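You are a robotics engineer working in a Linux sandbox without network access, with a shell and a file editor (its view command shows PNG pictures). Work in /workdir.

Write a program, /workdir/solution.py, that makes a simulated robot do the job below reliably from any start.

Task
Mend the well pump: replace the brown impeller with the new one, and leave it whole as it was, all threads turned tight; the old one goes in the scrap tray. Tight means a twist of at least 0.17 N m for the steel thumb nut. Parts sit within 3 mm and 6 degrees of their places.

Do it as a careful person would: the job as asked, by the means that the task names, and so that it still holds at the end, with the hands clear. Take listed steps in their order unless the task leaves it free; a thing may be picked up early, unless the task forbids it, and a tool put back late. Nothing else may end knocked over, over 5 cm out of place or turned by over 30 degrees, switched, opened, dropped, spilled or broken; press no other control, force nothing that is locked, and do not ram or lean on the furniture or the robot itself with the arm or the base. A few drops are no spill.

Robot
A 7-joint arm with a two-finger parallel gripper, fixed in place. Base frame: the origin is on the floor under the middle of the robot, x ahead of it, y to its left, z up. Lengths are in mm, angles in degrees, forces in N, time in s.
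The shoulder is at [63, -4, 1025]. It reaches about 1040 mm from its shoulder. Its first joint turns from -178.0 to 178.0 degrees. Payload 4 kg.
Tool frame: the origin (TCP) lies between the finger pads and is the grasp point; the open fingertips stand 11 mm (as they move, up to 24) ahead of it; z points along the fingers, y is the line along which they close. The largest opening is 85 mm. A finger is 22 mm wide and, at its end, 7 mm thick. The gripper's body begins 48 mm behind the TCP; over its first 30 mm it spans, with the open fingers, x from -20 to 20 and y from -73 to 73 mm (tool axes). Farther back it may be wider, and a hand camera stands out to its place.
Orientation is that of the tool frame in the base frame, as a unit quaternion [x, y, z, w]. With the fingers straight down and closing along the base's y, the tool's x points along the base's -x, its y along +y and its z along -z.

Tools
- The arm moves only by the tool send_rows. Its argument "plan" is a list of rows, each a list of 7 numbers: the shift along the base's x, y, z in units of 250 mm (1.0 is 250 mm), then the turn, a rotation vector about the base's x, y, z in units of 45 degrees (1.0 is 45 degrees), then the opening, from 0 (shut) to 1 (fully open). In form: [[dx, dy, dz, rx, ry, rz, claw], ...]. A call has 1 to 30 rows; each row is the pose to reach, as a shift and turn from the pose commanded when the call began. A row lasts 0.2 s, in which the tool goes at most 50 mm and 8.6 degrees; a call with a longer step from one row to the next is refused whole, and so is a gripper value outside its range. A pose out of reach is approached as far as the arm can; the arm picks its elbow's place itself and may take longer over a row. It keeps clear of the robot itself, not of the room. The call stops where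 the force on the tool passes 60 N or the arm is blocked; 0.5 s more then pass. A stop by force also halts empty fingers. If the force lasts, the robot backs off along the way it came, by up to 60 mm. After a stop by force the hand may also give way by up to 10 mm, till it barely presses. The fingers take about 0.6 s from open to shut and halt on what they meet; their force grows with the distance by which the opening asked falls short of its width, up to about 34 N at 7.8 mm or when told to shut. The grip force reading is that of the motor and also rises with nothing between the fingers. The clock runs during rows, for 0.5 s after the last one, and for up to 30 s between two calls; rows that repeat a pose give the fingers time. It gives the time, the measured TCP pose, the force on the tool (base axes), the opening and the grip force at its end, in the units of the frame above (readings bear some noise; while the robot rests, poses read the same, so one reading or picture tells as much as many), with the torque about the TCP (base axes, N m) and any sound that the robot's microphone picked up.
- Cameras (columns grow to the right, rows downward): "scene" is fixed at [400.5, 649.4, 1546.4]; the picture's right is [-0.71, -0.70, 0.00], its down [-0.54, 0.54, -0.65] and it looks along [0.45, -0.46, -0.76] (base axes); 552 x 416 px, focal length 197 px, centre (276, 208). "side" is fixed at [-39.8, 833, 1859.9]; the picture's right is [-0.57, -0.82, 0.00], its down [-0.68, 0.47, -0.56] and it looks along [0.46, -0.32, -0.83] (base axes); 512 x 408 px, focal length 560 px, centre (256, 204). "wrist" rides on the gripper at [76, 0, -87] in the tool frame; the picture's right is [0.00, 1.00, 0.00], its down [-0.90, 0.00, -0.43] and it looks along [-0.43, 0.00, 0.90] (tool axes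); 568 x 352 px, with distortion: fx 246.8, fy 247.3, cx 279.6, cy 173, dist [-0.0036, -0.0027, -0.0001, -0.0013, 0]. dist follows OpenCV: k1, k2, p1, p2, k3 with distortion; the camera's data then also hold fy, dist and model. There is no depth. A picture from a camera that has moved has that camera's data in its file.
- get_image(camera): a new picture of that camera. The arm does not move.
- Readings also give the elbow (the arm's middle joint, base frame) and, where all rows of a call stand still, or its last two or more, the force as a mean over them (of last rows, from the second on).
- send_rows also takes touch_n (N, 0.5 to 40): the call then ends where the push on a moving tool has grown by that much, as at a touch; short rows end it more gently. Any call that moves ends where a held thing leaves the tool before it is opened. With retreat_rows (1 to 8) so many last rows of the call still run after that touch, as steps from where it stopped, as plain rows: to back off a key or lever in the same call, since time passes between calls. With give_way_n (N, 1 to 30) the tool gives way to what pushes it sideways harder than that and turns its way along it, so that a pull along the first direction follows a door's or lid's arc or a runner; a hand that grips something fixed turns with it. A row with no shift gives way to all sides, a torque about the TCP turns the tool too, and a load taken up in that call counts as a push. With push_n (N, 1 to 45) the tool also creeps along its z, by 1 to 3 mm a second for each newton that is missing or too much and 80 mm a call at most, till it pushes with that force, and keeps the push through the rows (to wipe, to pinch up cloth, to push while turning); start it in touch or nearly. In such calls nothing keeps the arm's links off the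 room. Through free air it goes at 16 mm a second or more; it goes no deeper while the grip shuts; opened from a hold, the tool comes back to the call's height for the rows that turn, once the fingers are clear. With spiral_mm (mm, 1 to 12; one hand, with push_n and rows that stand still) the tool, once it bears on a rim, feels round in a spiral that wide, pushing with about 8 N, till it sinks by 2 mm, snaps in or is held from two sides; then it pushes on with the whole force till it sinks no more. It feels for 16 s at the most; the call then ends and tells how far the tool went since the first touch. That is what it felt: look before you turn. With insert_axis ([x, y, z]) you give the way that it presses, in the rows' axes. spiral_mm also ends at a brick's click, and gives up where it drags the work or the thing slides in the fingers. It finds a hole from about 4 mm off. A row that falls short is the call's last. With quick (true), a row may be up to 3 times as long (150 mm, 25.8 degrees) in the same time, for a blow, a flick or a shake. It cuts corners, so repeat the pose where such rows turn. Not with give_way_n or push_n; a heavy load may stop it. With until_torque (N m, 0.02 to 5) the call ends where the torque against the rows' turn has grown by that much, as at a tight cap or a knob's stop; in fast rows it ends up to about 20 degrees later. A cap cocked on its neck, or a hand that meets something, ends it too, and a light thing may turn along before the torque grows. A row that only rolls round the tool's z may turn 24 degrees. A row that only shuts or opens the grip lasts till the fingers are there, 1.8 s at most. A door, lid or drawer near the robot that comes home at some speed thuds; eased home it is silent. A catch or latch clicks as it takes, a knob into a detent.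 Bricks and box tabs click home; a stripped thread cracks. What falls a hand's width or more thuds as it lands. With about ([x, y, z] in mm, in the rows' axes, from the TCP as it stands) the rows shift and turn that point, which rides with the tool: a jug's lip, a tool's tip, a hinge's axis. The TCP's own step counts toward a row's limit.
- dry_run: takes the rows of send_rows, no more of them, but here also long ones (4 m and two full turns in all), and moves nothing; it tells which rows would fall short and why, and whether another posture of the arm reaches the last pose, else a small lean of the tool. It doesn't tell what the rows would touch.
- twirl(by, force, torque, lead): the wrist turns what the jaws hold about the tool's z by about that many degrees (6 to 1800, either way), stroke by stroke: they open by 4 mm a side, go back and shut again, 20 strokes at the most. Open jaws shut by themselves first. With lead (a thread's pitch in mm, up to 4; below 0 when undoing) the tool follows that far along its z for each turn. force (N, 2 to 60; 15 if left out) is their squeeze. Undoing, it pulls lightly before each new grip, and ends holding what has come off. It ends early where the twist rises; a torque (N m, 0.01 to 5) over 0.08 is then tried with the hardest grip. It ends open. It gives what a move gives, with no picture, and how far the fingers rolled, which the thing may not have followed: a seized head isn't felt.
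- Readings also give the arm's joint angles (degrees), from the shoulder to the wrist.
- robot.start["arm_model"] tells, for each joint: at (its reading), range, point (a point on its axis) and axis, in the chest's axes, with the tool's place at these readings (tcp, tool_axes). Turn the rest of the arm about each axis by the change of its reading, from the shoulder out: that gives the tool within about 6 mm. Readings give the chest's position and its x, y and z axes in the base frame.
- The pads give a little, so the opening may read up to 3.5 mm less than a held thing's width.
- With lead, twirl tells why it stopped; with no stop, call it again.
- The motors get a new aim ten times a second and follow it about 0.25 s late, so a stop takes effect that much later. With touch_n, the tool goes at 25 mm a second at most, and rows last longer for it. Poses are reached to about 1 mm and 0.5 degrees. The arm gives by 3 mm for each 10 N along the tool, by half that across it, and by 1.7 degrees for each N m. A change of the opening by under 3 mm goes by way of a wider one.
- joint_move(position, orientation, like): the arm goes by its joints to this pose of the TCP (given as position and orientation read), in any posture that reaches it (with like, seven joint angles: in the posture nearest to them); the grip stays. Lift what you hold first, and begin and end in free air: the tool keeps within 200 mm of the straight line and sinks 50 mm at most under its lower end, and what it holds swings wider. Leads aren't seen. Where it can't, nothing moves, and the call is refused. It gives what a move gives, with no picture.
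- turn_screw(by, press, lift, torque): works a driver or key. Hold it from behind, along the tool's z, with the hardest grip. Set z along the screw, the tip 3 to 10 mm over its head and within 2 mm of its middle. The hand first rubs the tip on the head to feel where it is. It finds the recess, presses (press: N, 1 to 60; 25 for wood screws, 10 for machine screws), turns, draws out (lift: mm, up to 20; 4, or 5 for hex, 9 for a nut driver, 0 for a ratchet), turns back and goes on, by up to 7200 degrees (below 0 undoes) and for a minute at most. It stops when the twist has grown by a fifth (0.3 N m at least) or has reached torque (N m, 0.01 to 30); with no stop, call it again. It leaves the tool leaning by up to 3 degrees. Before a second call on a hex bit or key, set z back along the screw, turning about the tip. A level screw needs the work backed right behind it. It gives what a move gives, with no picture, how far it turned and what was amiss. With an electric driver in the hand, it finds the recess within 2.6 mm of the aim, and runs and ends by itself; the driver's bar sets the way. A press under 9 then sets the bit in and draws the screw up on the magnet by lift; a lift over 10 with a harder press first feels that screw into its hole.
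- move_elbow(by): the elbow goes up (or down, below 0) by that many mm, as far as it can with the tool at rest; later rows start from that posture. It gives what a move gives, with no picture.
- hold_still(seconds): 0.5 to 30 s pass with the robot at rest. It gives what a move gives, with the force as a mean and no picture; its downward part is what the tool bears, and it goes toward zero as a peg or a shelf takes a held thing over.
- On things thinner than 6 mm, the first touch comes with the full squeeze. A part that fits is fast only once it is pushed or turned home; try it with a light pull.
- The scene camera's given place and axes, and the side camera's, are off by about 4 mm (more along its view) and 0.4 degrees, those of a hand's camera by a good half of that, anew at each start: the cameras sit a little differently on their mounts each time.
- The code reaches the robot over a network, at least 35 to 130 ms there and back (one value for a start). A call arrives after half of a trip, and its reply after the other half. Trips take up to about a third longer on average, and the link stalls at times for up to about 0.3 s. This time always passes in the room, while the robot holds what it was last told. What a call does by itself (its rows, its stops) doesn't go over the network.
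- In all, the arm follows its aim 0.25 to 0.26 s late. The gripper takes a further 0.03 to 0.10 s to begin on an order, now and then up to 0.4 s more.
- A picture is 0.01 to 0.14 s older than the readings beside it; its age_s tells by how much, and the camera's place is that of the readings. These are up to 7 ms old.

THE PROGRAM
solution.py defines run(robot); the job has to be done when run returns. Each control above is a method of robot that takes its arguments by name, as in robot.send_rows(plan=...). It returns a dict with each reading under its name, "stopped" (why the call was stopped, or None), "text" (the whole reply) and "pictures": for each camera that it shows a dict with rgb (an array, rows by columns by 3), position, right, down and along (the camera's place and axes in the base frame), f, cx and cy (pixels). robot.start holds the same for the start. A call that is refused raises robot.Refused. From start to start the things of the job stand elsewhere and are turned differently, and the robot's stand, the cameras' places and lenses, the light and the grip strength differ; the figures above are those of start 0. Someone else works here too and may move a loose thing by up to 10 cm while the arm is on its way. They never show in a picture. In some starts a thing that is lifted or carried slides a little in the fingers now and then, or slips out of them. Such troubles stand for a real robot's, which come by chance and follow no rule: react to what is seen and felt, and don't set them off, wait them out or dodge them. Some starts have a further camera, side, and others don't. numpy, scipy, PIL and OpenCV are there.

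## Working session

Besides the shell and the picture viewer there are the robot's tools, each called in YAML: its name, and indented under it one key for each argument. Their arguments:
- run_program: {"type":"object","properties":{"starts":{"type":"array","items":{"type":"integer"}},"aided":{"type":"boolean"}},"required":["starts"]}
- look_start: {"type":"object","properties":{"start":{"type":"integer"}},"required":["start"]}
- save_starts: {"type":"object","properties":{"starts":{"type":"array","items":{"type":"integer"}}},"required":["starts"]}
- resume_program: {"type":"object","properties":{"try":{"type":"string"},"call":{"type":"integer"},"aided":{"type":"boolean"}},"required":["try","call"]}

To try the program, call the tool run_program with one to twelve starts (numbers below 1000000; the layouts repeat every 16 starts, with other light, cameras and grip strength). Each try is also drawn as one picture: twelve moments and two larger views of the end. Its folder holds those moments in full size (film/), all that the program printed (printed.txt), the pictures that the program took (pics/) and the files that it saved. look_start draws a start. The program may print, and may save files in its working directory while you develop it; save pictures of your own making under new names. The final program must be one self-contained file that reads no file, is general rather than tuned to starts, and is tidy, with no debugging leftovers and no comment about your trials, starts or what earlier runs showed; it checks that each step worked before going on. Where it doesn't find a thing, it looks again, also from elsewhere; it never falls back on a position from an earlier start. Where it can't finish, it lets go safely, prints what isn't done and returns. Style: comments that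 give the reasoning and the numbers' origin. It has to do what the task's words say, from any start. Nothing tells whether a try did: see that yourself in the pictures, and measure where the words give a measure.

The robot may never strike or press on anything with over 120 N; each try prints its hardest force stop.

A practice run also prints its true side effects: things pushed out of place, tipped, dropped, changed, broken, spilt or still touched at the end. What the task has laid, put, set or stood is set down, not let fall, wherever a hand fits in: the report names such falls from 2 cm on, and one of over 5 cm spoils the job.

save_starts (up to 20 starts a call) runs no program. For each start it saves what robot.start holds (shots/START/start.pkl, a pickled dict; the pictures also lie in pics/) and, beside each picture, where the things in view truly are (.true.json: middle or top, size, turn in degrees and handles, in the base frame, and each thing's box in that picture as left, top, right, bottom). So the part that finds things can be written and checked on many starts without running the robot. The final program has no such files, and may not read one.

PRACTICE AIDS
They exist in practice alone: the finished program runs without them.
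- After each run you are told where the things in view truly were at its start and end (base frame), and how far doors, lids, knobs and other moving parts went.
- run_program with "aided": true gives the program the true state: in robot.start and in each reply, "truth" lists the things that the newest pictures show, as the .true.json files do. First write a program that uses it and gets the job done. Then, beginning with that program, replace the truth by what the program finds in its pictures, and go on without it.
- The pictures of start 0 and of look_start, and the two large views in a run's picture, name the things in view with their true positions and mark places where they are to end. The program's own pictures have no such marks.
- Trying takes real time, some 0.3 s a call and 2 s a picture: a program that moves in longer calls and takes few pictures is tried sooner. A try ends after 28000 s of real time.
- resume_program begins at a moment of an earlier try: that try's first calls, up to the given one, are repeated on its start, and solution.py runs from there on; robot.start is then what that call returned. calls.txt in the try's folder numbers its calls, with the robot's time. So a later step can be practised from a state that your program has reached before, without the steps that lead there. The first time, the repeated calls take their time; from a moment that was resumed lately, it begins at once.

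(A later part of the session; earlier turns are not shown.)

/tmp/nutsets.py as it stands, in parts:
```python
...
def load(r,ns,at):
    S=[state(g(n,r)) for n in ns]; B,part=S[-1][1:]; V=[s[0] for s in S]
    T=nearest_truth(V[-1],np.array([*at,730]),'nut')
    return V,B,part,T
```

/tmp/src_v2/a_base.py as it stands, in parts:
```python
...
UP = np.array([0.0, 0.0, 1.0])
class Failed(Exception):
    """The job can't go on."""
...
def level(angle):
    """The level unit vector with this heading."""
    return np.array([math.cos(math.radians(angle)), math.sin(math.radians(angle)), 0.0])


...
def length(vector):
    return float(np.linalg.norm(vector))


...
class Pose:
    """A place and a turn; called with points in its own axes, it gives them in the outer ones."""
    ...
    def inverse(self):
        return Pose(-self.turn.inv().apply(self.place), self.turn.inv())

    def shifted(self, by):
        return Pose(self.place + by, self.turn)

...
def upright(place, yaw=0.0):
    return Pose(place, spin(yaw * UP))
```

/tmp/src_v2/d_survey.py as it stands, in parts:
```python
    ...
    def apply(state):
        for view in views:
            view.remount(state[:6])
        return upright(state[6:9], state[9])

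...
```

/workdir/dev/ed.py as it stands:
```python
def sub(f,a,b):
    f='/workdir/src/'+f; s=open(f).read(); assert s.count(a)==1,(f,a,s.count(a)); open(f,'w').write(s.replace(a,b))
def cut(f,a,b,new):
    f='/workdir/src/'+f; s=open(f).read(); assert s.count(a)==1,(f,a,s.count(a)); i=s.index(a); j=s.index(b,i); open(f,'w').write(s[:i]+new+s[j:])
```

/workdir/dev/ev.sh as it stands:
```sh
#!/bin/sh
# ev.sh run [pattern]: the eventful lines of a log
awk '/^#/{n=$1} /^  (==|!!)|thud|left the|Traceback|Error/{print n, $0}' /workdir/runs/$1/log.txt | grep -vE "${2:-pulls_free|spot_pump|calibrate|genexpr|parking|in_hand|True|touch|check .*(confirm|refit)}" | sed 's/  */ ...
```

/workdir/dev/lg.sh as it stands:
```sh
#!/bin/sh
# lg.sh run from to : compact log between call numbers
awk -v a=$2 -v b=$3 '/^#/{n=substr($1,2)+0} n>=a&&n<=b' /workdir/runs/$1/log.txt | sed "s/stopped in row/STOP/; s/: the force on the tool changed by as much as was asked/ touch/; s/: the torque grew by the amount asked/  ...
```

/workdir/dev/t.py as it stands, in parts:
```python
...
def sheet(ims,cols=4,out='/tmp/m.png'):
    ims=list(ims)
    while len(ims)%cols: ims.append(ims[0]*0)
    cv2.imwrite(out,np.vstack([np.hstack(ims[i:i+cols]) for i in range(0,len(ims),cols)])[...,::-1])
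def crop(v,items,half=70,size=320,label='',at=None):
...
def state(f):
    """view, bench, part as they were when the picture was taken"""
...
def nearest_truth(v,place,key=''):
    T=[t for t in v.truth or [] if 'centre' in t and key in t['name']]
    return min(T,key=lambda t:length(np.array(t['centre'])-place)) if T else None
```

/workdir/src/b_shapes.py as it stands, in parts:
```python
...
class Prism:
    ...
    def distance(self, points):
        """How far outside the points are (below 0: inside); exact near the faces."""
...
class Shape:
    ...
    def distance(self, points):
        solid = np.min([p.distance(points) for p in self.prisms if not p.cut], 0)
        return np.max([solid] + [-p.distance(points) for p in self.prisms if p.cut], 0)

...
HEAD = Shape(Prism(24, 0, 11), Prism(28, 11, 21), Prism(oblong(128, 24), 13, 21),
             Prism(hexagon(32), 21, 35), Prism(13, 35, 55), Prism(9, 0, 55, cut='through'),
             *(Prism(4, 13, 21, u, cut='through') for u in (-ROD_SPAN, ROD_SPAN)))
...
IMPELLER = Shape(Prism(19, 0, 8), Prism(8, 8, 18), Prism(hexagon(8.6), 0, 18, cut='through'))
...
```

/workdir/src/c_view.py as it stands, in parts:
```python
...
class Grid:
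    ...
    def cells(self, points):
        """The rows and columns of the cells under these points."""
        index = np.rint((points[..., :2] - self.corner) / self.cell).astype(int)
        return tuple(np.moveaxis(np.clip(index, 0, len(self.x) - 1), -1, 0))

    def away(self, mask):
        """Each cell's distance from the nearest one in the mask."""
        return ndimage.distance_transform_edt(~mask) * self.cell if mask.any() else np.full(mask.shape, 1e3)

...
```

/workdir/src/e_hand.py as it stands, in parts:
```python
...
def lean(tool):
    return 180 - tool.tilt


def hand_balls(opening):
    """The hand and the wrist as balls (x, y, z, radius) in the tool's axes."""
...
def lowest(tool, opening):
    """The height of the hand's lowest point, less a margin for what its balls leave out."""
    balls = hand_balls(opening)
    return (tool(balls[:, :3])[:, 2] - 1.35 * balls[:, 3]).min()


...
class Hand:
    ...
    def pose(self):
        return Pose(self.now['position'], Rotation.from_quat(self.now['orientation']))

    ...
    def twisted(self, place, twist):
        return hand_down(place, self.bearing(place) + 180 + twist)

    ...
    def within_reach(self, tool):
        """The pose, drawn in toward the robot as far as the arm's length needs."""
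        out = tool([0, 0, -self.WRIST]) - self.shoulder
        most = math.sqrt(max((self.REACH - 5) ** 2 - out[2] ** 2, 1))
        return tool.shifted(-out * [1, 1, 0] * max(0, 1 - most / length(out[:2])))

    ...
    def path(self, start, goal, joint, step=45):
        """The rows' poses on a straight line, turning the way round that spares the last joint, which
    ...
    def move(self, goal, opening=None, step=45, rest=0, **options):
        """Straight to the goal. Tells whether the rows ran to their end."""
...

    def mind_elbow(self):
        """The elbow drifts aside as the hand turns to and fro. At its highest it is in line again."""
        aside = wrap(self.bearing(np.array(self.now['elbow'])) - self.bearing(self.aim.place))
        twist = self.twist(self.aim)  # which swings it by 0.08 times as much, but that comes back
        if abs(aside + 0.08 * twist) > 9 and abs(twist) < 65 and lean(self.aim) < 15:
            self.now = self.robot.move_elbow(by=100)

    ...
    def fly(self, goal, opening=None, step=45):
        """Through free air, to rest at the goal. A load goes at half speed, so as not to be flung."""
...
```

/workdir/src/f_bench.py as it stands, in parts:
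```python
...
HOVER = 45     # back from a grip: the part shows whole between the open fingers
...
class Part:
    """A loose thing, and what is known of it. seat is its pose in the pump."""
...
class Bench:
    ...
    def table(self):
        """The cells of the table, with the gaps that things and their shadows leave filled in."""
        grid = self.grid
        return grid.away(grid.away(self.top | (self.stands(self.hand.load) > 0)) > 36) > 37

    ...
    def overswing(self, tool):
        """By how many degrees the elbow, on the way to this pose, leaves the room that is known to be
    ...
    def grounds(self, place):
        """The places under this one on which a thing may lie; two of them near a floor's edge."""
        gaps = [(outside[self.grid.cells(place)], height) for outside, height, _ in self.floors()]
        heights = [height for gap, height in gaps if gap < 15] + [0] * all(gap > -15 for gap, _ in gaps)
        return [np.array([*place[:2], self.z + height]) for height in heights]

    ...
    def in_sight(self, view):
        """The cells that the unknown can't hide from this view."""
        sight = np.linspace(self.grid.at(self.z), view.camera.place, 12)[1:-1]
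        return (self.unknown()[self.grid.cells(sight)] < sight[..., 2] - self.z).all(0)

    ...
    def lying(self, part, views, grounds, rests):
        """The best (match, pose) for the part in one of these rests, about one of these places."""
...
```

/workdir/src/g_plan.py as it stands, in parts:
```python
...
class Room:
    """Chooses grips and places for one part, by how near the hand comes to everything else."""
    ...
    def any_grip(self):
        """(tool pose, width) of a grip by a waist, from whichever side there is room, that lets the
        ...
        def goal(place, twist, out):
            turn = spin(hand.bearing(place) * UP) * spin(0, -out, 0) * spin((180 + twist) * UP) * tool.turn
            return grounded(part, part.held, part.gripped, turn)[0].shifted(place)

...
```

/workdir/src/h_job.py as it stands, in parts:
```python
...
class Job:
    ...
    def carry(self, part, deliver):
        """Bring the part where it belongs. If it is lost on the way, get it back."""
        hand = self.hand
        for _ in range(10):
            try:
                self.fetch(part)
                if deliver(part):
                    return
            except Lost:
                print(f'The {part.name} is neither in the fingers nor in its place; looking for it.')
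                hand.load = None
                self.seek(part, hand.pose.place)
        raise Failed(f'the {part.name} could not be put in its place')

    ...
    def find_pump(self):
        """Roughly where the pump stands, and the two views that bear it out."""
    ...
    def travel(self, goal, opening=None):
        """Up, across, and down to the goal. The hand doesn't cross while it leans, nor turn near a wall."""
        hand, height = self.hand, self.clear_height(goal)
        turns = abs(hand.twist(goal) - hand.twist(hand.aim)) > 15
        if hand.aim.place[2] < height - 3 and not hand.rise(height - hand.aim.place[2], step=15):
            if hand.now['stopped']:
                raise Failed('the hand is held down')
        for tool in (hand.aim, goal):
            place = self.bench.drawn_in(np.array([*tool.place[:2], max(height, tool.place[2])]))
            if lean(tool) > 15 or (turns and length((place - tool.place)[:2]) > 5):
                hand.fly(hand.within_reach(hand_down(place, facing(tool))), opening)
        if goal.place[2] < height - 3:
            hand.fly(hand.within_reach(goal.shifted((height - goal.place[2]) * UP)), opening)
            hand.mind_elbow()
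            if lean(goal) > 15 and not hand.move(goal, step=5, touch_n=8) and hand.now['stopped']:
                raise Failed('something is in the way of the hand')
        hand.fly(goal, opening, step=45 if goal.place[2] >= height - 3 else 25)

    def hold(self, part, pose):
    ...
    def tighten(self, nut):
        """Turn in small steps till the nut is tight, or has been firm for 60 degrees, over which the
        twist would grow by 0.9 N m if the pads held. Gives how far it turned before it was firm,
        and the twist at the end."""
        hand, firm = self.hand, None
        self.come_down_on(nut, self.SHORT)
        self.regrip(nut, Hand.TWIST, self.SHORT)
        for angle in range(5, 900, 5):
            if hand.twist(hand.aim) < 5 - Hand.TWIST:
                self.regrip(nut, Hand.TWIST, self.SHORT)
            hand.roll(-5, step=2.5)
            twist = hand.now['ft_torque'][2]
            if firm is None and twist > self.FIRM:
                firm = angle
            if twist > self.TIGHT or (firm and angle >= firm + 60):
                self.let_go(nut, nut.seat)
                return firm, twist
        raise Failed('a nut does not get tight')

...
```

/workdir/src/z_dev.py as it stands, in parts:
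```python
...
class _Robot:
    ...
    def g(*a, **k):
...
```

View /tmp/m.png

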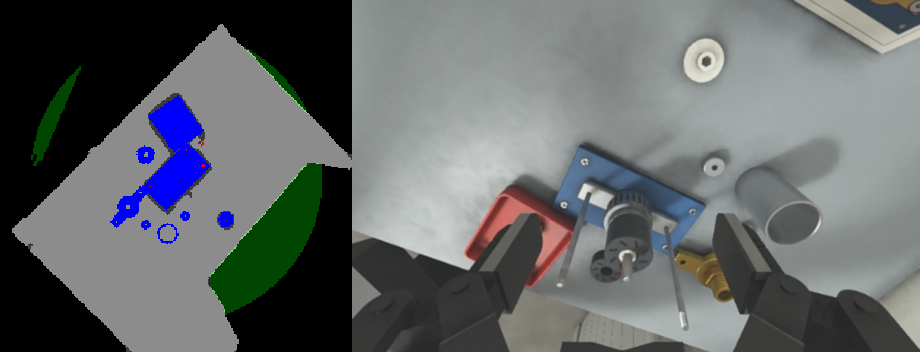

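```bash
cd /workdir && python - <<'E'
import pickle,glob
for f in sorted(glob.glob('/workdir/runs/026_start3007/*.pkl'))[13:]:
    a=pickle.load(open(f,'rb'))['arm']; print(f.split('/')[-1][:20],a['position'],a['joint angles'],a['elbow'])
E
dev/lg.sh 026_start3007 186 204 200 | grep -v "==\|PIC" | sed 's/F \[[^]]*\]//; s/Tz.*op [0-9.]*//' | cut -c1-170
python - <<'E'
import pickle,glob,os,numpy as np
for d in sorted(glob.glob('/workdir/runs/02[12456]_*')):
    J=[pickle.load(open(f,'rb'))['arm']['joint angles'] for f in sorted(glob.glob(d+'/*.pkl'))]
    J=np.array(J)
    if J[:,1].min()<8 or np.abs(J[:,2]).max()>45: print(os.path.basename(d),'j2 min',J[:,1].min(),'|j3| max',np.abs(J[:,2]).max())
E
```

```text
013_take_sleeve.pkl [547.8, 179.6, 889.4] [174.2, -42.4, 138.7, 86.0, 30.1, 63.0, -56.7] [339.7, -12.9, 1341.3]
014_check_hold_sleev [500.0, 84.1, 964.8] [158.8, -27.8, 136.6, 94.2, 20.5, 66.0, -91.4] [245.0, -55.7, 1398.5]
015_take_diffuser.pk [548.5, 180.7, 881.8] [172.3, -44.5, 134.6, 86.3, 33.9, 63.6, -59.7] [348.6, -23.3, 1326.4]
016_check_hold_diffu [488.4, 95.5, 909.2] [159.7, -31.8, 135.4, 101.4, 26.1, 57.5, -126.6] [269.1, -60.5, 1387.0]
017_take_impeller.pk [547.3, 180.4, 891.4] [173.4, -42.9, 136.8, 85.7, 31.5, 63.9, -58.1] [341.0, -16.6, 1336.6]
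018_check_hold_impel [403.1, 180.5, 948.0] [162.2, -25.7, 121.5, 107.1, 24.5, 61.1, -57.9] [236.0, -39.9, 1404.0]
019_confirm_impeller [414.2, 188.4, 803.4] [168.8, -46.3, 124.9, 115.2, 52.6, 47.8, -1.8] [358.5, -44.1, 1318.3]
020_confirm_newimpel [577.8, 267.0, 900.2] [175.2, -67.7, 95.7, 70.2, 67.0, 92.2, 7.8] [447.6, -22.8, 1192.6]
#187 fetch>take>grip>fingers t454 [547.5,180.5,891.6] y-195.1 l0.3  
#188 fetch>take>grip>creep t457 [548.3,180.6,856.3] y-195.1 l0.3   tn8
#189 fetch>take>grip>creep t458 [548.3,180.0,851.1] y-195.1 l0.3   tn8
#190 fetch>take>grip>creep t458 [548.5,180.5,846.5] y-195.1 l0.3   tn8
#191 fetch>take>grip>fingers t459 [548.5,180.3,846.8] y-195.1 l0.4  
#192 scrap>travel>rise t461 [548.0,179.5,918.1] y-195.1 l0.4  
#193 scrap>travel t463 [403.1,180.5,948.0] y-187.5 l0.6  
#195 scrap>set_down>travel t467 [414.2,187.8,917.4] y-106.9 l0.3  
#196 scrap>set_down>travel>mind_elbow t469 [414.2,188.0,917.7] y-107.0 l0.2   {'by': 100}
    | out of reach,approached as far as the arm can: row 1
#197 scrap>set_down>travel t471 [412.4,188.4,782.8] y-107.0 l0.4  
#198 scrap>set_down t474 [413.7,188.4,757.8] y-107.0 l0.4   tn4 STOP 11 touch
#199 scrap>set_down>let_go>fingers t475 [413.7,188.4,757.8] y-107.0 l0.4  
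#200 scrap>set_down>let_go t477 [414.2,188.4,803.4] y-107.0 l0.2  
#202 fetch>travel>rise t480 [413.7,187.6,901.0] y-107.0 l0.2  
#203 fetch>travel t482 [577.8,267.0,900.2] y-107.4 l0.3  
    | out of reach,approached as far as the arm can: row 5 (row 5: joint 1 at its end (1 is at the shoulder); short by 21.0 mm and 0.0 degrees)
  !! any_grip (new impeller) Failed('the hand has no room to pick the new impeller up')
021_start34 j2 min 25.0 |j3| max 51.9
021_start35 j2 min 24.4 |j3| max 66.6
021_start36 j2 min 30.8 |j3| max 60.4
021_start39 j2 min 31.0 |j3| max 59.5
021_start40 j2 min 35.5 |j3| max 53.1
021_start42 j2 min 33.6 |j3| max 48.0
022_start44 j2 min 30.0 |j3| max 52.1
022_start45 j2 min 27.8 |j3| max 53.2
022_start46 j2 min 32.1 |j3| max 53.6
022_start47 j2 min 17.1 |j3| max 66.0
024_start114 j2 min 25.1 |j3| max 50.5
024_start115 j2 min 26.1 |j3| max 46.6
024_start116 j2 min 33.2 |j3| max 53.4
024_start120 j2 min 36.4 |j3| max 59.2
024_start122 j2 min 35.8 |j3| max 53.3
025_start2003 j2 min 25.4 |j3| max 45.4
025_start2004 j2 min 24.9 |j3| max 93.0
025_start2005 j2 min 35.5 |j3| max 93.4
025_start2012 j2 min 27.1 |j3| max 75.5
025_start2013 j2 min 29.7 |j3| max 49.7
025_start2014 j2 min 31.6 |j3| max 61.4
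026_start3001 j2 min 37.9 |j3| max 57.3
026_start3002 j2 min 33.3 |j3| max 54.7
026_start3003 j2 min 33.7 |j3| max 61.7
026_start3005 j2 min 38.5 |j3| max 46.8
026_start3006 j2 min 11.3 |j3| max 134.7
026_start3007 j2 min -67.7 |j3| max 144.8
```

```bash
cd /workdir && python - <<'E'
import pickle,glob
for f in sorted(glob.glob('/workdir/runs/026_start3007/*.pkl'))[:9]:
    a=pickle.load(open(f,'rb'))['arm']; print(f.split('/')[-1][:20],a['position'],a['joint angles'],a['elbow'])
for d in ('026_start3006','025_start2004'):
  print(d); last=0
  for f in sorted(glob.glob(f'/workdir/runs/{d}/*.pkl')):
    a=pickle.load(open(f,'rb'))['arm']
    if abs(a['joint angles'][2])>70: print(f.split('/')[-1][:20],a['position'],a['joint angles'],a['elbow'])
E
grep -c "mind_elbow" runs/026_start3007/log.txt;  dev/lg.sh 026_start3007 1 16 200 | grep -v "==\|PIC" | sed 's/F \[[^]]*\]//; s/Tz.*op [0-9.]*//' | cut -c1-130
```

```text
000_find_pump_.pkl [483.8, 235.4, 1049.5] [172.1, -35.3, 116.3, 76.0, 31.2, 87.0, 87.6] [298.7, -18.7, 1373.5]
001_find_pump_.pkl [535.7, 96.5, 1050.8] [162.6, -29.2, 135.6, 75.2, 20.0, 83.5, -125.3] [256.1, -46.7, 1394.0]
002_survey_.pkl [564.8, 212.2, 924.4] [175.5, -45.8, 130.8, 76.3, 34.5, 73.2, -160.3] [359.9, -7.4, 1319.6]
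003_survey_.pkl [518.7, 195.0, 924.0] [163.6, -50.9, 107.1, 88.3, 49.4, 77.7, -86.1] [375.6, -77.8, 1295.5]
004_survey_.pkl [535.5, 148.4, 923.6] [157.7, -51.0, 106.9, 88.4, 49.6, 77.7, 9.4] [364.2, -111.2, 1294.5]
005_survey_.pkl [582.5, 166.2, 924.0] [165.3, -51.9, 115.7, 76.6, 46.2, 79.0, 106.9] [379.7, -68.0, 1290.1]
006_touch_height_.pk [512.0, 217.6, 933.5] [167.5, -48.1, 111.0, 86.6, 45.5, 76.7, 102.6] [364.9, -53.9, 1308.4]
007_take_nut.pkl [584.8, 143.0, 924.9] [173.8, -41.1, 144.8, 77.2, 24.0, 69.0, -165.3] [332.2, -9.9, 1343.1]
008_check_hold_nut.p [679.2, 96.6, 935.3] [164.1, -66.8, 97.9, 52.9, 66.7, 97.8, 47.0] [431.6, -93.5, 1195.7]
026_start3006
087_close_views_head [642.4, 448.8, 933.6] [47.6, 77.4, 125.4, 23.4, -120.4, 106.8, 10.1] [346.2, 294.4, 1109.8]
088_close_views_head [606.1, 452.5, 931.9] [49.4, 79.2, 134.7, 25.0, -128.4, 113.4, 127.5] [341.9, 304.6, 1101.3]
089_vantages_head.pk [308.4, 568.4, 1039.0] [84.9, 56.8, 78.5, 37.8, -60.6, 109.4, -69.3] [101.0, 351.4, 1246.9]
094_close_views_head [342.8, 163.1, 922.4] [89.2, 48.2, 101.8, 120.2, -48.1, 78.2, -58.5] [79.2, 316.9, 1299.9]
097_close_views_head [656.7, 426.4, 935.6] [47.1, 74.3, 107.7, 24.1, -101.7, 103.3, 12.5] [347.9, 290.9, 1133.1]
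098_close_views_head [650.9, 390.5, 932.2] [44.2, 77.1, 122.7, 24.7, -116.3, 111.3, -106.4] [368.3, 278.3, 1113.3]
099_vantages_head.pk [523.0, 324.3, 1038.7] [63.8, 62.3, 105.0, 58.1, -72.6, 116.0, -83.1] [237.5, 331.6, 1215.0]
100_confirm_head.pkl [410.9, 302.5, 897.1] [85.1, 61.2, 92.5, 98.1, -61.4, 88.2, -66.3] [106.0, 367.6, 1221.1]
107_close_views_head [604.8, 253.1, 904.6] [53.2, 61.3, 74.7, 65.1, -57.8, 89.2, -84.4] [290.1, 293.5, 1224.0]
109_close_views_head [453.1, 159.9, 959.4] [71.6, 48.2, 92.2, 99.9, -48.6, 85.0, -78.2] [174.1, 299.2, 1303.0]
113_close_views_head [364.7, 166.6, 937.8] [86.6, 32.0, 85.2, 115.5, -35.8, 66.0, -73.1] [86.2, 227.5, 1376.2]
120_close_views_head [340.4, 161.4, 916.7] [88.6, 28.0, 81.3, 121.5, -33.2, 58.3, -79.1] [77.8, 203.8, 1396.3]
123_close_views_head [658.0, 421.7, 936.3] [47.5, 72.8, 99.6, 25.5, -93.2, 101.4, 14.1] [340.3, 289.1, 1140.9]
124_close_views_head [632.8, 374.4, 1030.0] [45.3, 68.2, 119.2, 25.6, -108.9, 115.5, -104.7] [345.4, 268.8, 1175.3]
125_vantages_head.pk [522.7, 324.3, 1042.1] [63.9, 61.2, 103.3, 57.4, -70.8, 115.2, -84.0] [234.8, 327.0, 1222.7]
126_close_views_head [219.7, 570.3, 903.2] [104.3, 64.1, 81.6, 67.1, -63.0, 92.9, -74.4] [-23.2, 370.1, 1205.8]
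130_close_views_head [462.8, 450.9, 901.5] [75.1, 60.0, 70.1, 63.8, -54.7, 87.3, 30.9] [164.4, 354.2, 1229.5]
131_close_views_head [451.9, 400.8, 901.8] [79.8, 65.4, 87.9, 75.4, -65.4, 94.3, -75.8] [137.8, 376.5, 1198.0]
132_confirm_head.pkl [603.8, 284.3, 901.2] [55.3, 68.0, 86.2, 61.0, -68.7, 97.3, -83.5] [292.7, 316.1, 1174.8]
133_confirm_head.pkl [614.5, 261.6, 813.3] [48.2, 74.0, 77.9, 58.4, -70.7, 95.1, -68.2] [338.7, 293.0, 1135.7]
164_close_views_nut. [447.3, 157.4, 882.0] [66.6, 42.8, 71.8, 107.7, -45.5, 64.7, -81.7] [183.8, 263.0, 1329.5]
025_start2004
045_close_views_diff [355.9, 656.4, 902.3] [78.7, 74.2, 93.0, 27.1, -86.6, 100.6, -103.2] [151.0, 395.2, 1132.6]
046_vantages_diffuse [523.8, 322.5, 1038.7] [63.8, 52.1, 82.5, 58.0, -53.8, 103.7, -89.2] [219.5, 297.6, 1277.2]
047_close_views_diff [452.3, 399.1, 843.1] [79.2, 64.1, 75.9, 80.3, -62.0, 81.5, -76.3] [145.2, 373.5, 1202.6]
7
#1 survey>find_pump t5 [483.8,235.4,1049.5] y-39.7 l0.0  
#3 survey>find_pump t10 [519.5,139.1,1049.8] y-205.5 l0.2  
#4 survey>find_pump t13 [535.7,96.5,1050.8] y80.3 l0.1  
#6 survey t16 [564.4,211.0,954.1] y65.5 l0.1  
#7 survey t18 [564.7,212.1,924.0] y65.5 l0.1   tn6
#8 survey t19 [564.8,212.2,924.4] y65.5 l0.1  
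#10 survey t22 [518.7,195.0,924.0] y-204.8 l0.3  
#12 survey>mind_elbow t24 [518.8,195.3,924.6] y-205.0 l0.1   {'by': 100}
    | out of reach,approached as far as the arm can: row 1
#13 survey t27 [535.5,148.4,923.6] y-114.9 l0.4  
#15 survey>mind_elbow t29 [536.1,149.0,923.8] y-114.7 l0.1   {'by': 100}
    | out of reach,approached as far as the arm can: row 1
#16 survey t32 [582.5,166.2,924.0] y-24.6 l0.0  
```

save_starts:
  starts: [3007]

```text
shots/3007: start.pkl, pics/000_scene.true.json, pics/000_wrist.true.json, pics/000_side.true.json
```

```bash
cd /workdir && python - <<'E'
import pickle,glob
for d in sorted(glob.glob('/workdir/shots/*'),key=lambda d:int(d.split('/')[-1])):
    s=pickle.load(open(d+'/start.pkl','rb')); print(d.split('/')[-1],s['position'],s['joint angles'],s['elbow'])
print(s['arm_model']['range'])
E
```

```text
0 [374.7, 266.3, 1129.7] [38.5, 13.5, -2.2, 75.5, 0.5, 90.9, 139.4] [140.6, 56.1, 1434.3]
1 [147.5, 345.9, 1129.7] [75.7, 5.8, 0.1, 84.9, 0.0, 89.2, 104.4] [75.5, 40.9, 1441.1]
2 [187.4, 419.7, 1068.2] [72.6, 17.7, -0.4, 81.0, 0.1, 81.2, 106.9] [101.9, 121.4, 1426.5]
3 [311.7, 338.0, 1102.4] [53.4, 14.8, 0.4, 78.8, -0.1, 86.4, 127.0] [131.1, 82.8, 1432.4]
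4 [264.1, 267.8, 1159.9] [50.2, 3.3, -2.5, 82.3, 0.1, 94.5, 127.4] [80.8, 15.3, 1444.4]
5 [266.5, 359.7, 1116.7] [61.7, 13.7, 2.3, 77.6, -0.6, 88.6, 120.6] [109.0, 84.5, 1433.0]
6 [-2.6, 376.2, 1160.5] [99.4, 9.3, 0.2, 75.2, 0.0, 95.4, 80.8] [54.3, 65.9, 1436.9]
7 [414.4, -143.0, 1132.1] [3.9, 9.6, 32.3, 81.3, -5.1, 90.6, -152.0] [133.3, -1.5, 1438.9]
8 [409.8, 299.4, 1081.5] [40.5, 20.5, 0.1, 74.6, 0.0, 84.9, 139.6] [176.4, 91.4, 1417.1]
9 [90.0, 450.6, 1065.1] [90.2, 19.4, 6.0, 79.2, -2.0, 81.5, 95.9] [64.8, 142.1, 1421.1]
10 [374.7, 266.4, 1109.8] [39.0, 13.5, -1.4, 79.1, 0.3, 87.3, 139.6] [139.7, 59.5, 1435.6]
11 [422.8, 97.4, 1152.3] [-31.1, 17.5, -65.1, 76.3, 15.9, 95.9, 148.7] [156.3, -72.3, 1424.8]
12 [334.1, -303.8, 1074.9] [-47.9, 13.6, 0.2, 85.5, -0.1, 81.0, -131.8] [122.2, -77.1, 1432.5]
13 [271.6, 260.4, 1161.1] [50.0, 3.0, -0.8, 82.3, 0.0, 94.7, 129.3] [76.5, 14.9, 1446.8]
14 [173.2, 333.8, 1148.8] [70.8, 5.3, -0.2, 82.1, 0.0, 92.7, 108.9] [78.7, 32.1, 1444.2]
15 [457.9, 38.7, 1105.8] [-38.3, 23.0, -66.2, 80.6, 20.9, 89.7, 153.8] [179.2, -107.4, 1416.9]
3007 [419.6, 22.8, 1117.1] [120.7, -30.2, 81.3, 88.3, 30.0, 95.8, 142.5] [174.9, -169.9, 1392.2]
[[-175.0, 175.0], [-126.0, 126.0], [-175.0, 175.0], [2.0, 145.0], [-175.0, 175.0], [-117.0, 117.0], [-175.0, 175.0]]
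```

```bash
cd /workdir && cat > /tmp/e16.py <<'E'
exec(open('/workdir/dev/ed.py').read())
sub('e_hand.py','''    def mind_elbow(self):
''','''    def straighten(self):
        """Bring the elbow in line and ahead of the shoulder. An arm that starts out otherwise may have
        its first joint turned about, and would come to that joint's end over the table."""
        joints, place = self.now['joint angles'], self.pose.place
        if joints[1] > 2 and abs(joints[2]) < 20:
            return
        bearing, twist = self.bearing(place), float(np.clip(joints[6], -120, 120))
        # Closer in than 380 mm, the upper arm stands about upright.
        self.aim = self.twisted(place + max(0, 380 - length((place - self.shoulder)[:2])) * level(bearing), twist)
        self.now = self.robot.joint_move(position=self.aim.place.tolist(), orientation=self.aim.turn.as_quat().tolist(),
                                         like=[bearing, 15, 0, 80, 0, 90, twist])

    def mind_elbow(self):
''')
sub('e_hand.py','move_elbow(by=100)','move_elbow(by=250)')
sub('h_job.py','''        hand = self.hand
        pump, views = self.find_pump()
''','''        hand = self.hand
        hand.straighten()
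        pump, views = self.find_pump()
''')
sub('h_job.py','''        if goal.place[2] < height - 3:
            hand.fly(hand.within_reach(goal.shifted((height - goal.place[2]) * UP)), opening)
            hand.mind_elbow()
            if lean(goal) > 15 and not hand.move(goal, step=5, touch_n=8) and hand.now['stopped']:
                raise Failed('something is in the way of the hand')
        hand.fly(goal, opening, step=45 if goal.place[2] >= height - 3 else 25)
''','''        low = goal.place[2] < height - 3
        hand.fly(hand.within_reach(goal.shifted((height - goal.place[2]) * UP)) if low else goal, opening)
        hand.mind_elbow()
        if low:
            if lean(goal) > 15 and not hand.move(goal, step=5, touch_n=8) and hand.now['stopped']:
                raise Failed('something is in the way of the hand')
            hand.fly(goal, opening, step=25)
''')
sub('h_job.py','''        and the twist at the end."""
        hand, firm = self.hand, None
''','''        and the most twist that it bore."""
        hand, firm, twist = self.hand, None, 0.0
''')
sub('h_job.py',"twist = hand.now['ft_torque'][2]","twist = max(twist, hand.now['ft_torque'][2])")
E
python /tmp/e16.py; awk 'length>120{print FILENAME":"FNR": "length}' src/[a-h]_*.py
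echo 3003; dev/ev.sh 026_start3003 "pulls_free|spot_pump|calibrate|genexpr|parking|in_hand|touch|take_stock" 130 | awk '/INJECT impeller/{f=1} f' | head -24; echo 3005;  dev/ev.sh 026_start3005 | tail -5; echo 3009;  dev/ev.sh 026_start3009 | tail -9
```

```text
3003
#315 == INJECT impeller pump-rel [ 79.51 3.83 226]
#318 !! scrap (impeller) Lost()
#327 == perched (impeller) -> (0.00, None) [13s] 
#341 == lying (impeller) -> (0.52, P([632.32 603.43 739] yaw 97.1 tilt 90.0)) 
#341 == SEEK impeller pump-rel [ -52. -161.63 19. ] tilt 90 ('err', ([-0.58, -0.62, -1]), 'true tilt', 90)
#344 == check (impeller) -> (0.58, P([631.75 604.21 739] yaw 110.6 tilt 90.0)) confirm
#344 == any_grip (impeller) -> (P([628.71 601.06 754] yaw 118.8 tilt 155.2), 38) 
#351 == check (impeller) -> (0.61, P([632.23 603.51 739] yaw 90.0 tilt 90.0)) confirm
#356 == grip (impeller) -> True 
#382 == lying (impeller) -> (0.51, P([274.29 561.45 739] yaw 170.3 tilt 90.0)) 
#382 == SEEK impeller pump-rel [170.04 130.1 19. ] tilt 90 ('err', ([-0.31, -0.14, -1]), 'true tilt', 90)
#382 == set_down (impeller) -> True [5s] 
#385 == check (impeller) -> (0.55, P([274.62 561.14 739] yaw 175.1 tilt 90.0)) confirm
#385 == any_grip (impeller) -> (P([270.63 561.43 747] yaw -4.1 tilt 180.0), 38) [4s] 
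#388 == check (impeller) -> (0.00, P([274.58 561.6 739] yaw 167.9 tilt 90.0)) confirm
#402 == lying (impeller) -> (0.48, P([273.81 561.26 737] yaw 175.6 tilt 90.0)) [2s] 
#412 == lying (impeller) -> (0.00, None) 
#412 == SEEK impeller pump-rel [170.31 130.5 17] tilt 90 ('err', ([-50.84, 74.95, -8]), 'true tilt', 0)
#415 == check (impeller) -> (0.54, P([274.39 561.6 737] yaw 176.8 tilt 90.0)) confirm
#415 == any_grip (impeller) -> (P([270.4 561.88 746] yaw 176.1 tilt 180.0), 38) [3s] 
#419 == check (impeller) -> (0.50, P([274.15 561.34 737] yaw 175.5 tilt 90.0)) confirm
#424 == grip (impeller) -> True 
#447 == lying (impeller) -> (0.51, P([271.84 557.56 739] yaw 170.5 tilt 90.0)) 
#447 == SEEK impeller pump-rel [169.07 134.53 19. ] tilt 90 ('err', ([ 0.13, -0.32, -1]), 'true tilt', 90)
3005
#133 == INJECT head pump-rel [-45.23 -40.51 211]
#142 == perched (head) -> (0.00, None) [11s] 
#151 == lying (head) -> (0.45, P([457.08 357.8 754] yaw 174.7 tilt 114.0)) [13s] 
#155 == SEEK head pump-rel [-50.17 -82.73 23] tilt 114 ('err', ([-0.77, 0.22, -0]), 'true tilt', 113)
#157 !! any_grip (head) Failed('the hand has no room to pick the head up')
3009
#194 == INJECT diffuser pump-rel [ 55.16 107.17 190]
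#210 == lying (diffuser) -> (0.70, P([406.43 497.1 720] yaw 0.0 tilt 0.0)) 
#210 == SEEK diffuser pump-rel [74.39 75.92 8] tilt 0 ('err', ([ 0.57, -0.1 , -0]), 'true tilt', 0)
#213 == any_grip (diffuser) -> (P([396.61 499.77 746] yaw 165.0 tilt 170.0), 46) [3s] 
#297 | heard: thud
#298 !! lower_onto (new impeller) Lost()
#298 !! refit (new impeller) Lost()
#308 == perched (new impeller) -> (0.00, None) [14s] 
#324 !! seek (new impeller) Failed('the new impeller is not to be seen')
```

```bash
cd /workdir && dev/ev.sh 026_start3003 "pulls_free|spot_pump|calibrate|genexpr|parking|in_hand|touch|take_stock|check|lying" 110 | awk '/INJECT impeller/{f=1} f' | grep -v set_down | sed -n 11,34p | cut -c1-105;  dev/lg.sh 026_start3003 424 440 200 | grep -v "PIC" | sed 's/Tz.*op /op/' | cut -c1-130 | head -16; cat > /tmp/t71.py <<'E'
exec(open('/workdir/dev/t.py').read())
ims=[]
fs=sorted(glob.glob('runs/026_start3003/*.pkl'))
for f in [f for f in fs if 'check_hold_imp' in f][-2:]+[fs[-1]]:
    v,B,part=state(f); ims.append(crop(v,[],half=70,size=300,label=f[19:30],at=v.tool([0,0,20]) if 'hold' in f else np.array([262,558,738.])))
v,B,part=state(sorted(glob.glob('runs/026_start3005/*.pkl'))[-1]); ims.append(crop(v,[(HEAD,part.pose)],half=110,size=300,label='3005'))
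fs=sorted(glob.glob('runs/026_start3009/*.pkl')); k=[i for i,f in enumerate(fs) if 'close_views_new' in f][0]
for f in fs[k:k+4]:
    v,B,part=state(f); ims.append(crop(v,[],half=80,size=300,label='3009 '+f[19:30],at=np.array([544,552,735.])))
print(nearest_truth(v,np.array([544,552,735.]),'imp')['tilt'],B.pump.inverse()([544,552,735.]))
sheet(ims,4)
E
python /tmp/t71.py
```

```text
#424 == grip (impeller) -> True 
#447 == SEEK impeller pump-rel [169.07 134.53 19. ] tilt 90 ('err', ([ 0.13, -0.32, -1]), 'true tilt', 90
#450 == any_grip (impeller) -> (P([268.41 557.79 747] yaw -4.2 tilt 180.0), 38) [4s] 
#478 == SEEK impeller pump-rel [168.85 134.34 19. ] tilt 90 ('err', ([-0.16, -0.3 , -1]), 'true tilt', 90
#481 == any_grip (impeller) -> (P([268.08 557.19 747] yaw 175.9 tilt 180.0), 38) [4s] 
#491 == grip (impeller) -> True 
#513 == SEEK impeller pump-rel [169.67 134.46 19. ] tilt 90 ('err', ([-0.5 , -0.79, -1]), 'true tilt', 90
#516 == any_grip (impeller) -> (P([267.89 558.34 747] yaw 175.8 tilt 180.0), 38) [3s] 
#525 == grip (impeller) -> True 
#549 == SEEK impeller pump-rel [170.92 135.28 19. ] tilt 90 ('err', ([-1.03, -0.1 , -1]), 'true tilt', 90
#552 == any_grip (impeller) -> (P([266.08 558.89 747] yaw 175.8 tilt 180.0), 38) [3s] 
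#561 == grip (impeller) -> True 
#583 == SEEK impeller pump-rel [169.63 135.24 19. ] tilt 90 ('err', ([ 0.03, -0.21, -1]), 'true tilt', 90
#586 == any_grip (impeller) -> (P([267.35 557.82 747] yaw 176.7 tilt 180.0), 38) [4s] 
#604 == SEEK impeller pump-rel [169.88 135.25 19. ] tilt 90 ('err', ([ 0.22, -0.38, -1]), 'true tilt', 90
#607 == any_grip (impeller) -> (P([267.4 557.93 747] yaw 176.5 tilt 180.0), 38) [3s] 
#616 == grip (impeller) -> True 
#638 == SEEK impeller pump-rel [169.99 134.77 19. ] tilt 90 ('err', ([-1.05, 0.19, -1]), 'true tilt', 90)
#641 == any_grip (impeller) -> (P([267.04 558.66 747] yaw 175.9 tilt 180.0), 38) [3s] 
#650 == grip (impeller) -> True 
#672 == SEEK impeller pump-rel [169.85 134.57 19. ] tilt 90 ('err', ([-0.29, 0.16, -1]), 'true tilt', 90)
#675 == any_grip (impeller) -> (P([267.55 558.2 747] yaw 176.7 tilt 180.0), 38) [4s] 
#684 == grip (impeller) -> True 
#706 == SEEK impeller pump-rel [168.8 135.58 19. ] tilt 90 ('err', ([-0.31, -0.38, -1]), 'true tilt', 90)
#424 fetch>grip>fingers t904 [270.1,562.2,746.0] y-5.2 l0.3 F [0.7,0.1,-0.2] op36.8
  == grip (impeller) -> True
  == parking (impeller) -> P([266.48 557.6  747.53] yaw 175.1 tilt 180.0)
#425 fetch>park>travel>rise t907 [271.3,560.7,910.1] y-5.2 l0.3 F [0.9,0.4,-1.0] op36.8
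#426 fetch>park>travel t908 [267.3,555.5,910.9] y-5.2 l0.3 F [-0.1,-0.3,-0.7] op36.8
  == in_hand (impeller) -> P([-4.14  0.16  5.6 ] yaw 90.2 tilt 89.9) was P([-4.06  0.    8.42] yaw -2.5 tilt 90.4)
  == parking (impeller) -> P([266.39 557.45 744.71] yaw 175.1 tilt 180.0)
#428 fetch>park>set_down>travel t910 [266.2,555.9,908.1] y-5.2 l0.3 F [0.4,0.4,-1.0] op36.8
#429 fetch>park>set_down>travel t912 [267.5,555.1,770.6] y-5.2 l0.2 F [0.6,-0.3,-0.8] op36.8
#430 fetch>park>set_down t915 [266.9,557.1,745.2] y-5.2 l0.3 F [0.6,-0.3,0.7] op36.8 tn4 STOP 11 touch
#431 fetch>park>set_down>let_go>fingers t916 [266.9,557.1,745.3] y-5.2 l0.3 F [-0.1,-0.4,0.0] op51.7
#432 fetch>park>set_down>let_go t917 [265.6,557.8,790.0] y-5.2 l0.4 F [-0.4,0.1,-0.5] op51.7
#433 fetch>park>set_down>seek>sightings>vantages>travel>rise t920 [265.6,558.8,900.6] y-5.2 l0.4 F [0.4,0.1,0.2] op51.7
#434 fetch>park>set_down>seek>sightings>vantages>travel t921 [228.1,563.1,1038.4] y-1.9 l0.3 F [-0.2,-0.3,0.8] op85.2
#435 fetch>park>set_down>seek>sightings>vantages>travel t922 [232.3,560.3,1040.1] y-1.5 l0.3 F [0.4,-0.4,-0.6] op85.2
#437 fetch>park>set_down>seek>sightings>close_views>travel t925 [237.0,551.3,901.9] y10.1 l0.2 F [-0.1,0.6,0.3] op85.2
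19 [ 15.69 -60.07  14.8 ]
```

View /tmp/m.png

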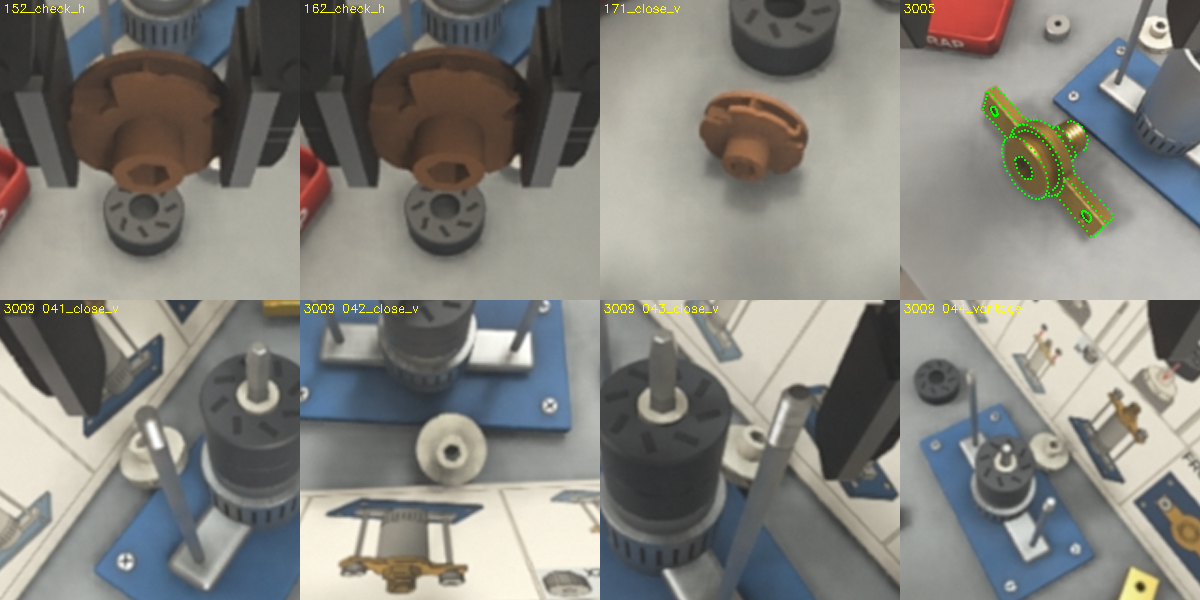

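```bash
cd /workdir && cat > /tmp/t72.py <<'E'
exec(open('/workdir/dev/t.py').read())
import collections
def why(B,part):
    R=Room(B,part); C=collections.Counter(); orig=R.crowding
    def cr(tool,opening,held=None):
        c=orig(tool,opening,held); hover=tool*Pose(-HOVER*UP)
        if math.isfinite(c): C['ok']+=1
        elif lowest(tool,opening)<B.z: C['low']+=1
        elif not all(map(B.hand.reaches,(tool,hover.shifted(80*UP)))): C['reach']+=1
        elif B.overswing(hover)>=8: C['swing']+=1
        else:
            balls=hand_balls(opening); way=[tool,tool*Pose(-HOVER/2*UP)]+[p.shifted(u*UP) for u in (20,50,90) for p in (tool,hover)]
            cen=np.array([p(balls[:,:3]) for p in way]); g=np.array([s.distance(i(cen)) for s,i in R.solids])-balls[:,3]
            k=np.unravel_index(g.argmin(),g.shape); C[('solid',int(k[0]),'ballz',int(balls[k[2],2])) if g.min()<0.5 else 'unknown']+=1
        return c
    R.crowding=cr; t=time.time()
    try: g,w=R.any_grip(); print('grip',g.place,round(lean(g)),w)
    except Failed as e: print(e)
    print(C.most_common(8),round(time.time()-t))
v,B,part=state(sorted(glob.glob('runs/026_start3005/*.pkl'))[-1]); print(B.hand.now['joint angles'],B.pump.inverse()(part.pose([0,0,45])),B.pump.inverse().turn.apply(part.pose.axis)); why(B,part)
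fs=sorted(glob.glob('runs/026_start3009/*.pkl')); k=[i for i,f in enumerate(fs) if 'close_views_new' in f][0]
S=[state(f) for f in fs[k:k+3]]; views=[s[0] for s in S]; _,B,part=S[-1]
s,p=B.lying(part,views,B.grounds(np.array([544,552,720.])),Part.RESTS[IMPELLER]); print(s,p and (p(IMPELLER.middle),p.tilt))
if p: part.pose=p; why(B,part)
c=B.grid.cells(np.array([544,552,720.])); print(B.top[c],B.table()[c],B.grid.away(~B.table())[c],[bool(B.in_sight(v)[c]) for v in views])
E
python /tmp/t72.py
```

```text
[48.0, 39.9, 8.7, 76.2, -6.4, 64.5, -84.6] [-48.45 -66.83  15.94] [ 0.1   0.91 -0.41]
the hand has no room to pick the head up
[('reach', 17), (('solid', 4, 'ballz', -98), 12), ('low', 6), (('solid', 0, 'ballz', -96), 4), (('solid', 4, 'ballz', -96), 4), (('solid', 5, 'ballz', -96), 2), (('solid', 0, 'ballz', -98), 2), (('solid', 0, 'ballz', -150), 1)] 1
0.3588646459941493 (array([543.21, 551.76, 729.2 ]), 180.0)
the hand has no room to pick the new impeller up
[('reach', 2436), (('solid', 0, 'ballz', -150), 170), (('solid', 0, 'ballz', -98), 157), ('swing', 93), (('solid', 8, 'ballz', -67), 76), (('solid', 8, 'ballz', -40), 75), (('solid', 0, 'ballz', -67), 57), (('solid', 0, 'ballz', -96), 44)] 7
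True True 20.0 [True, True, True]
```

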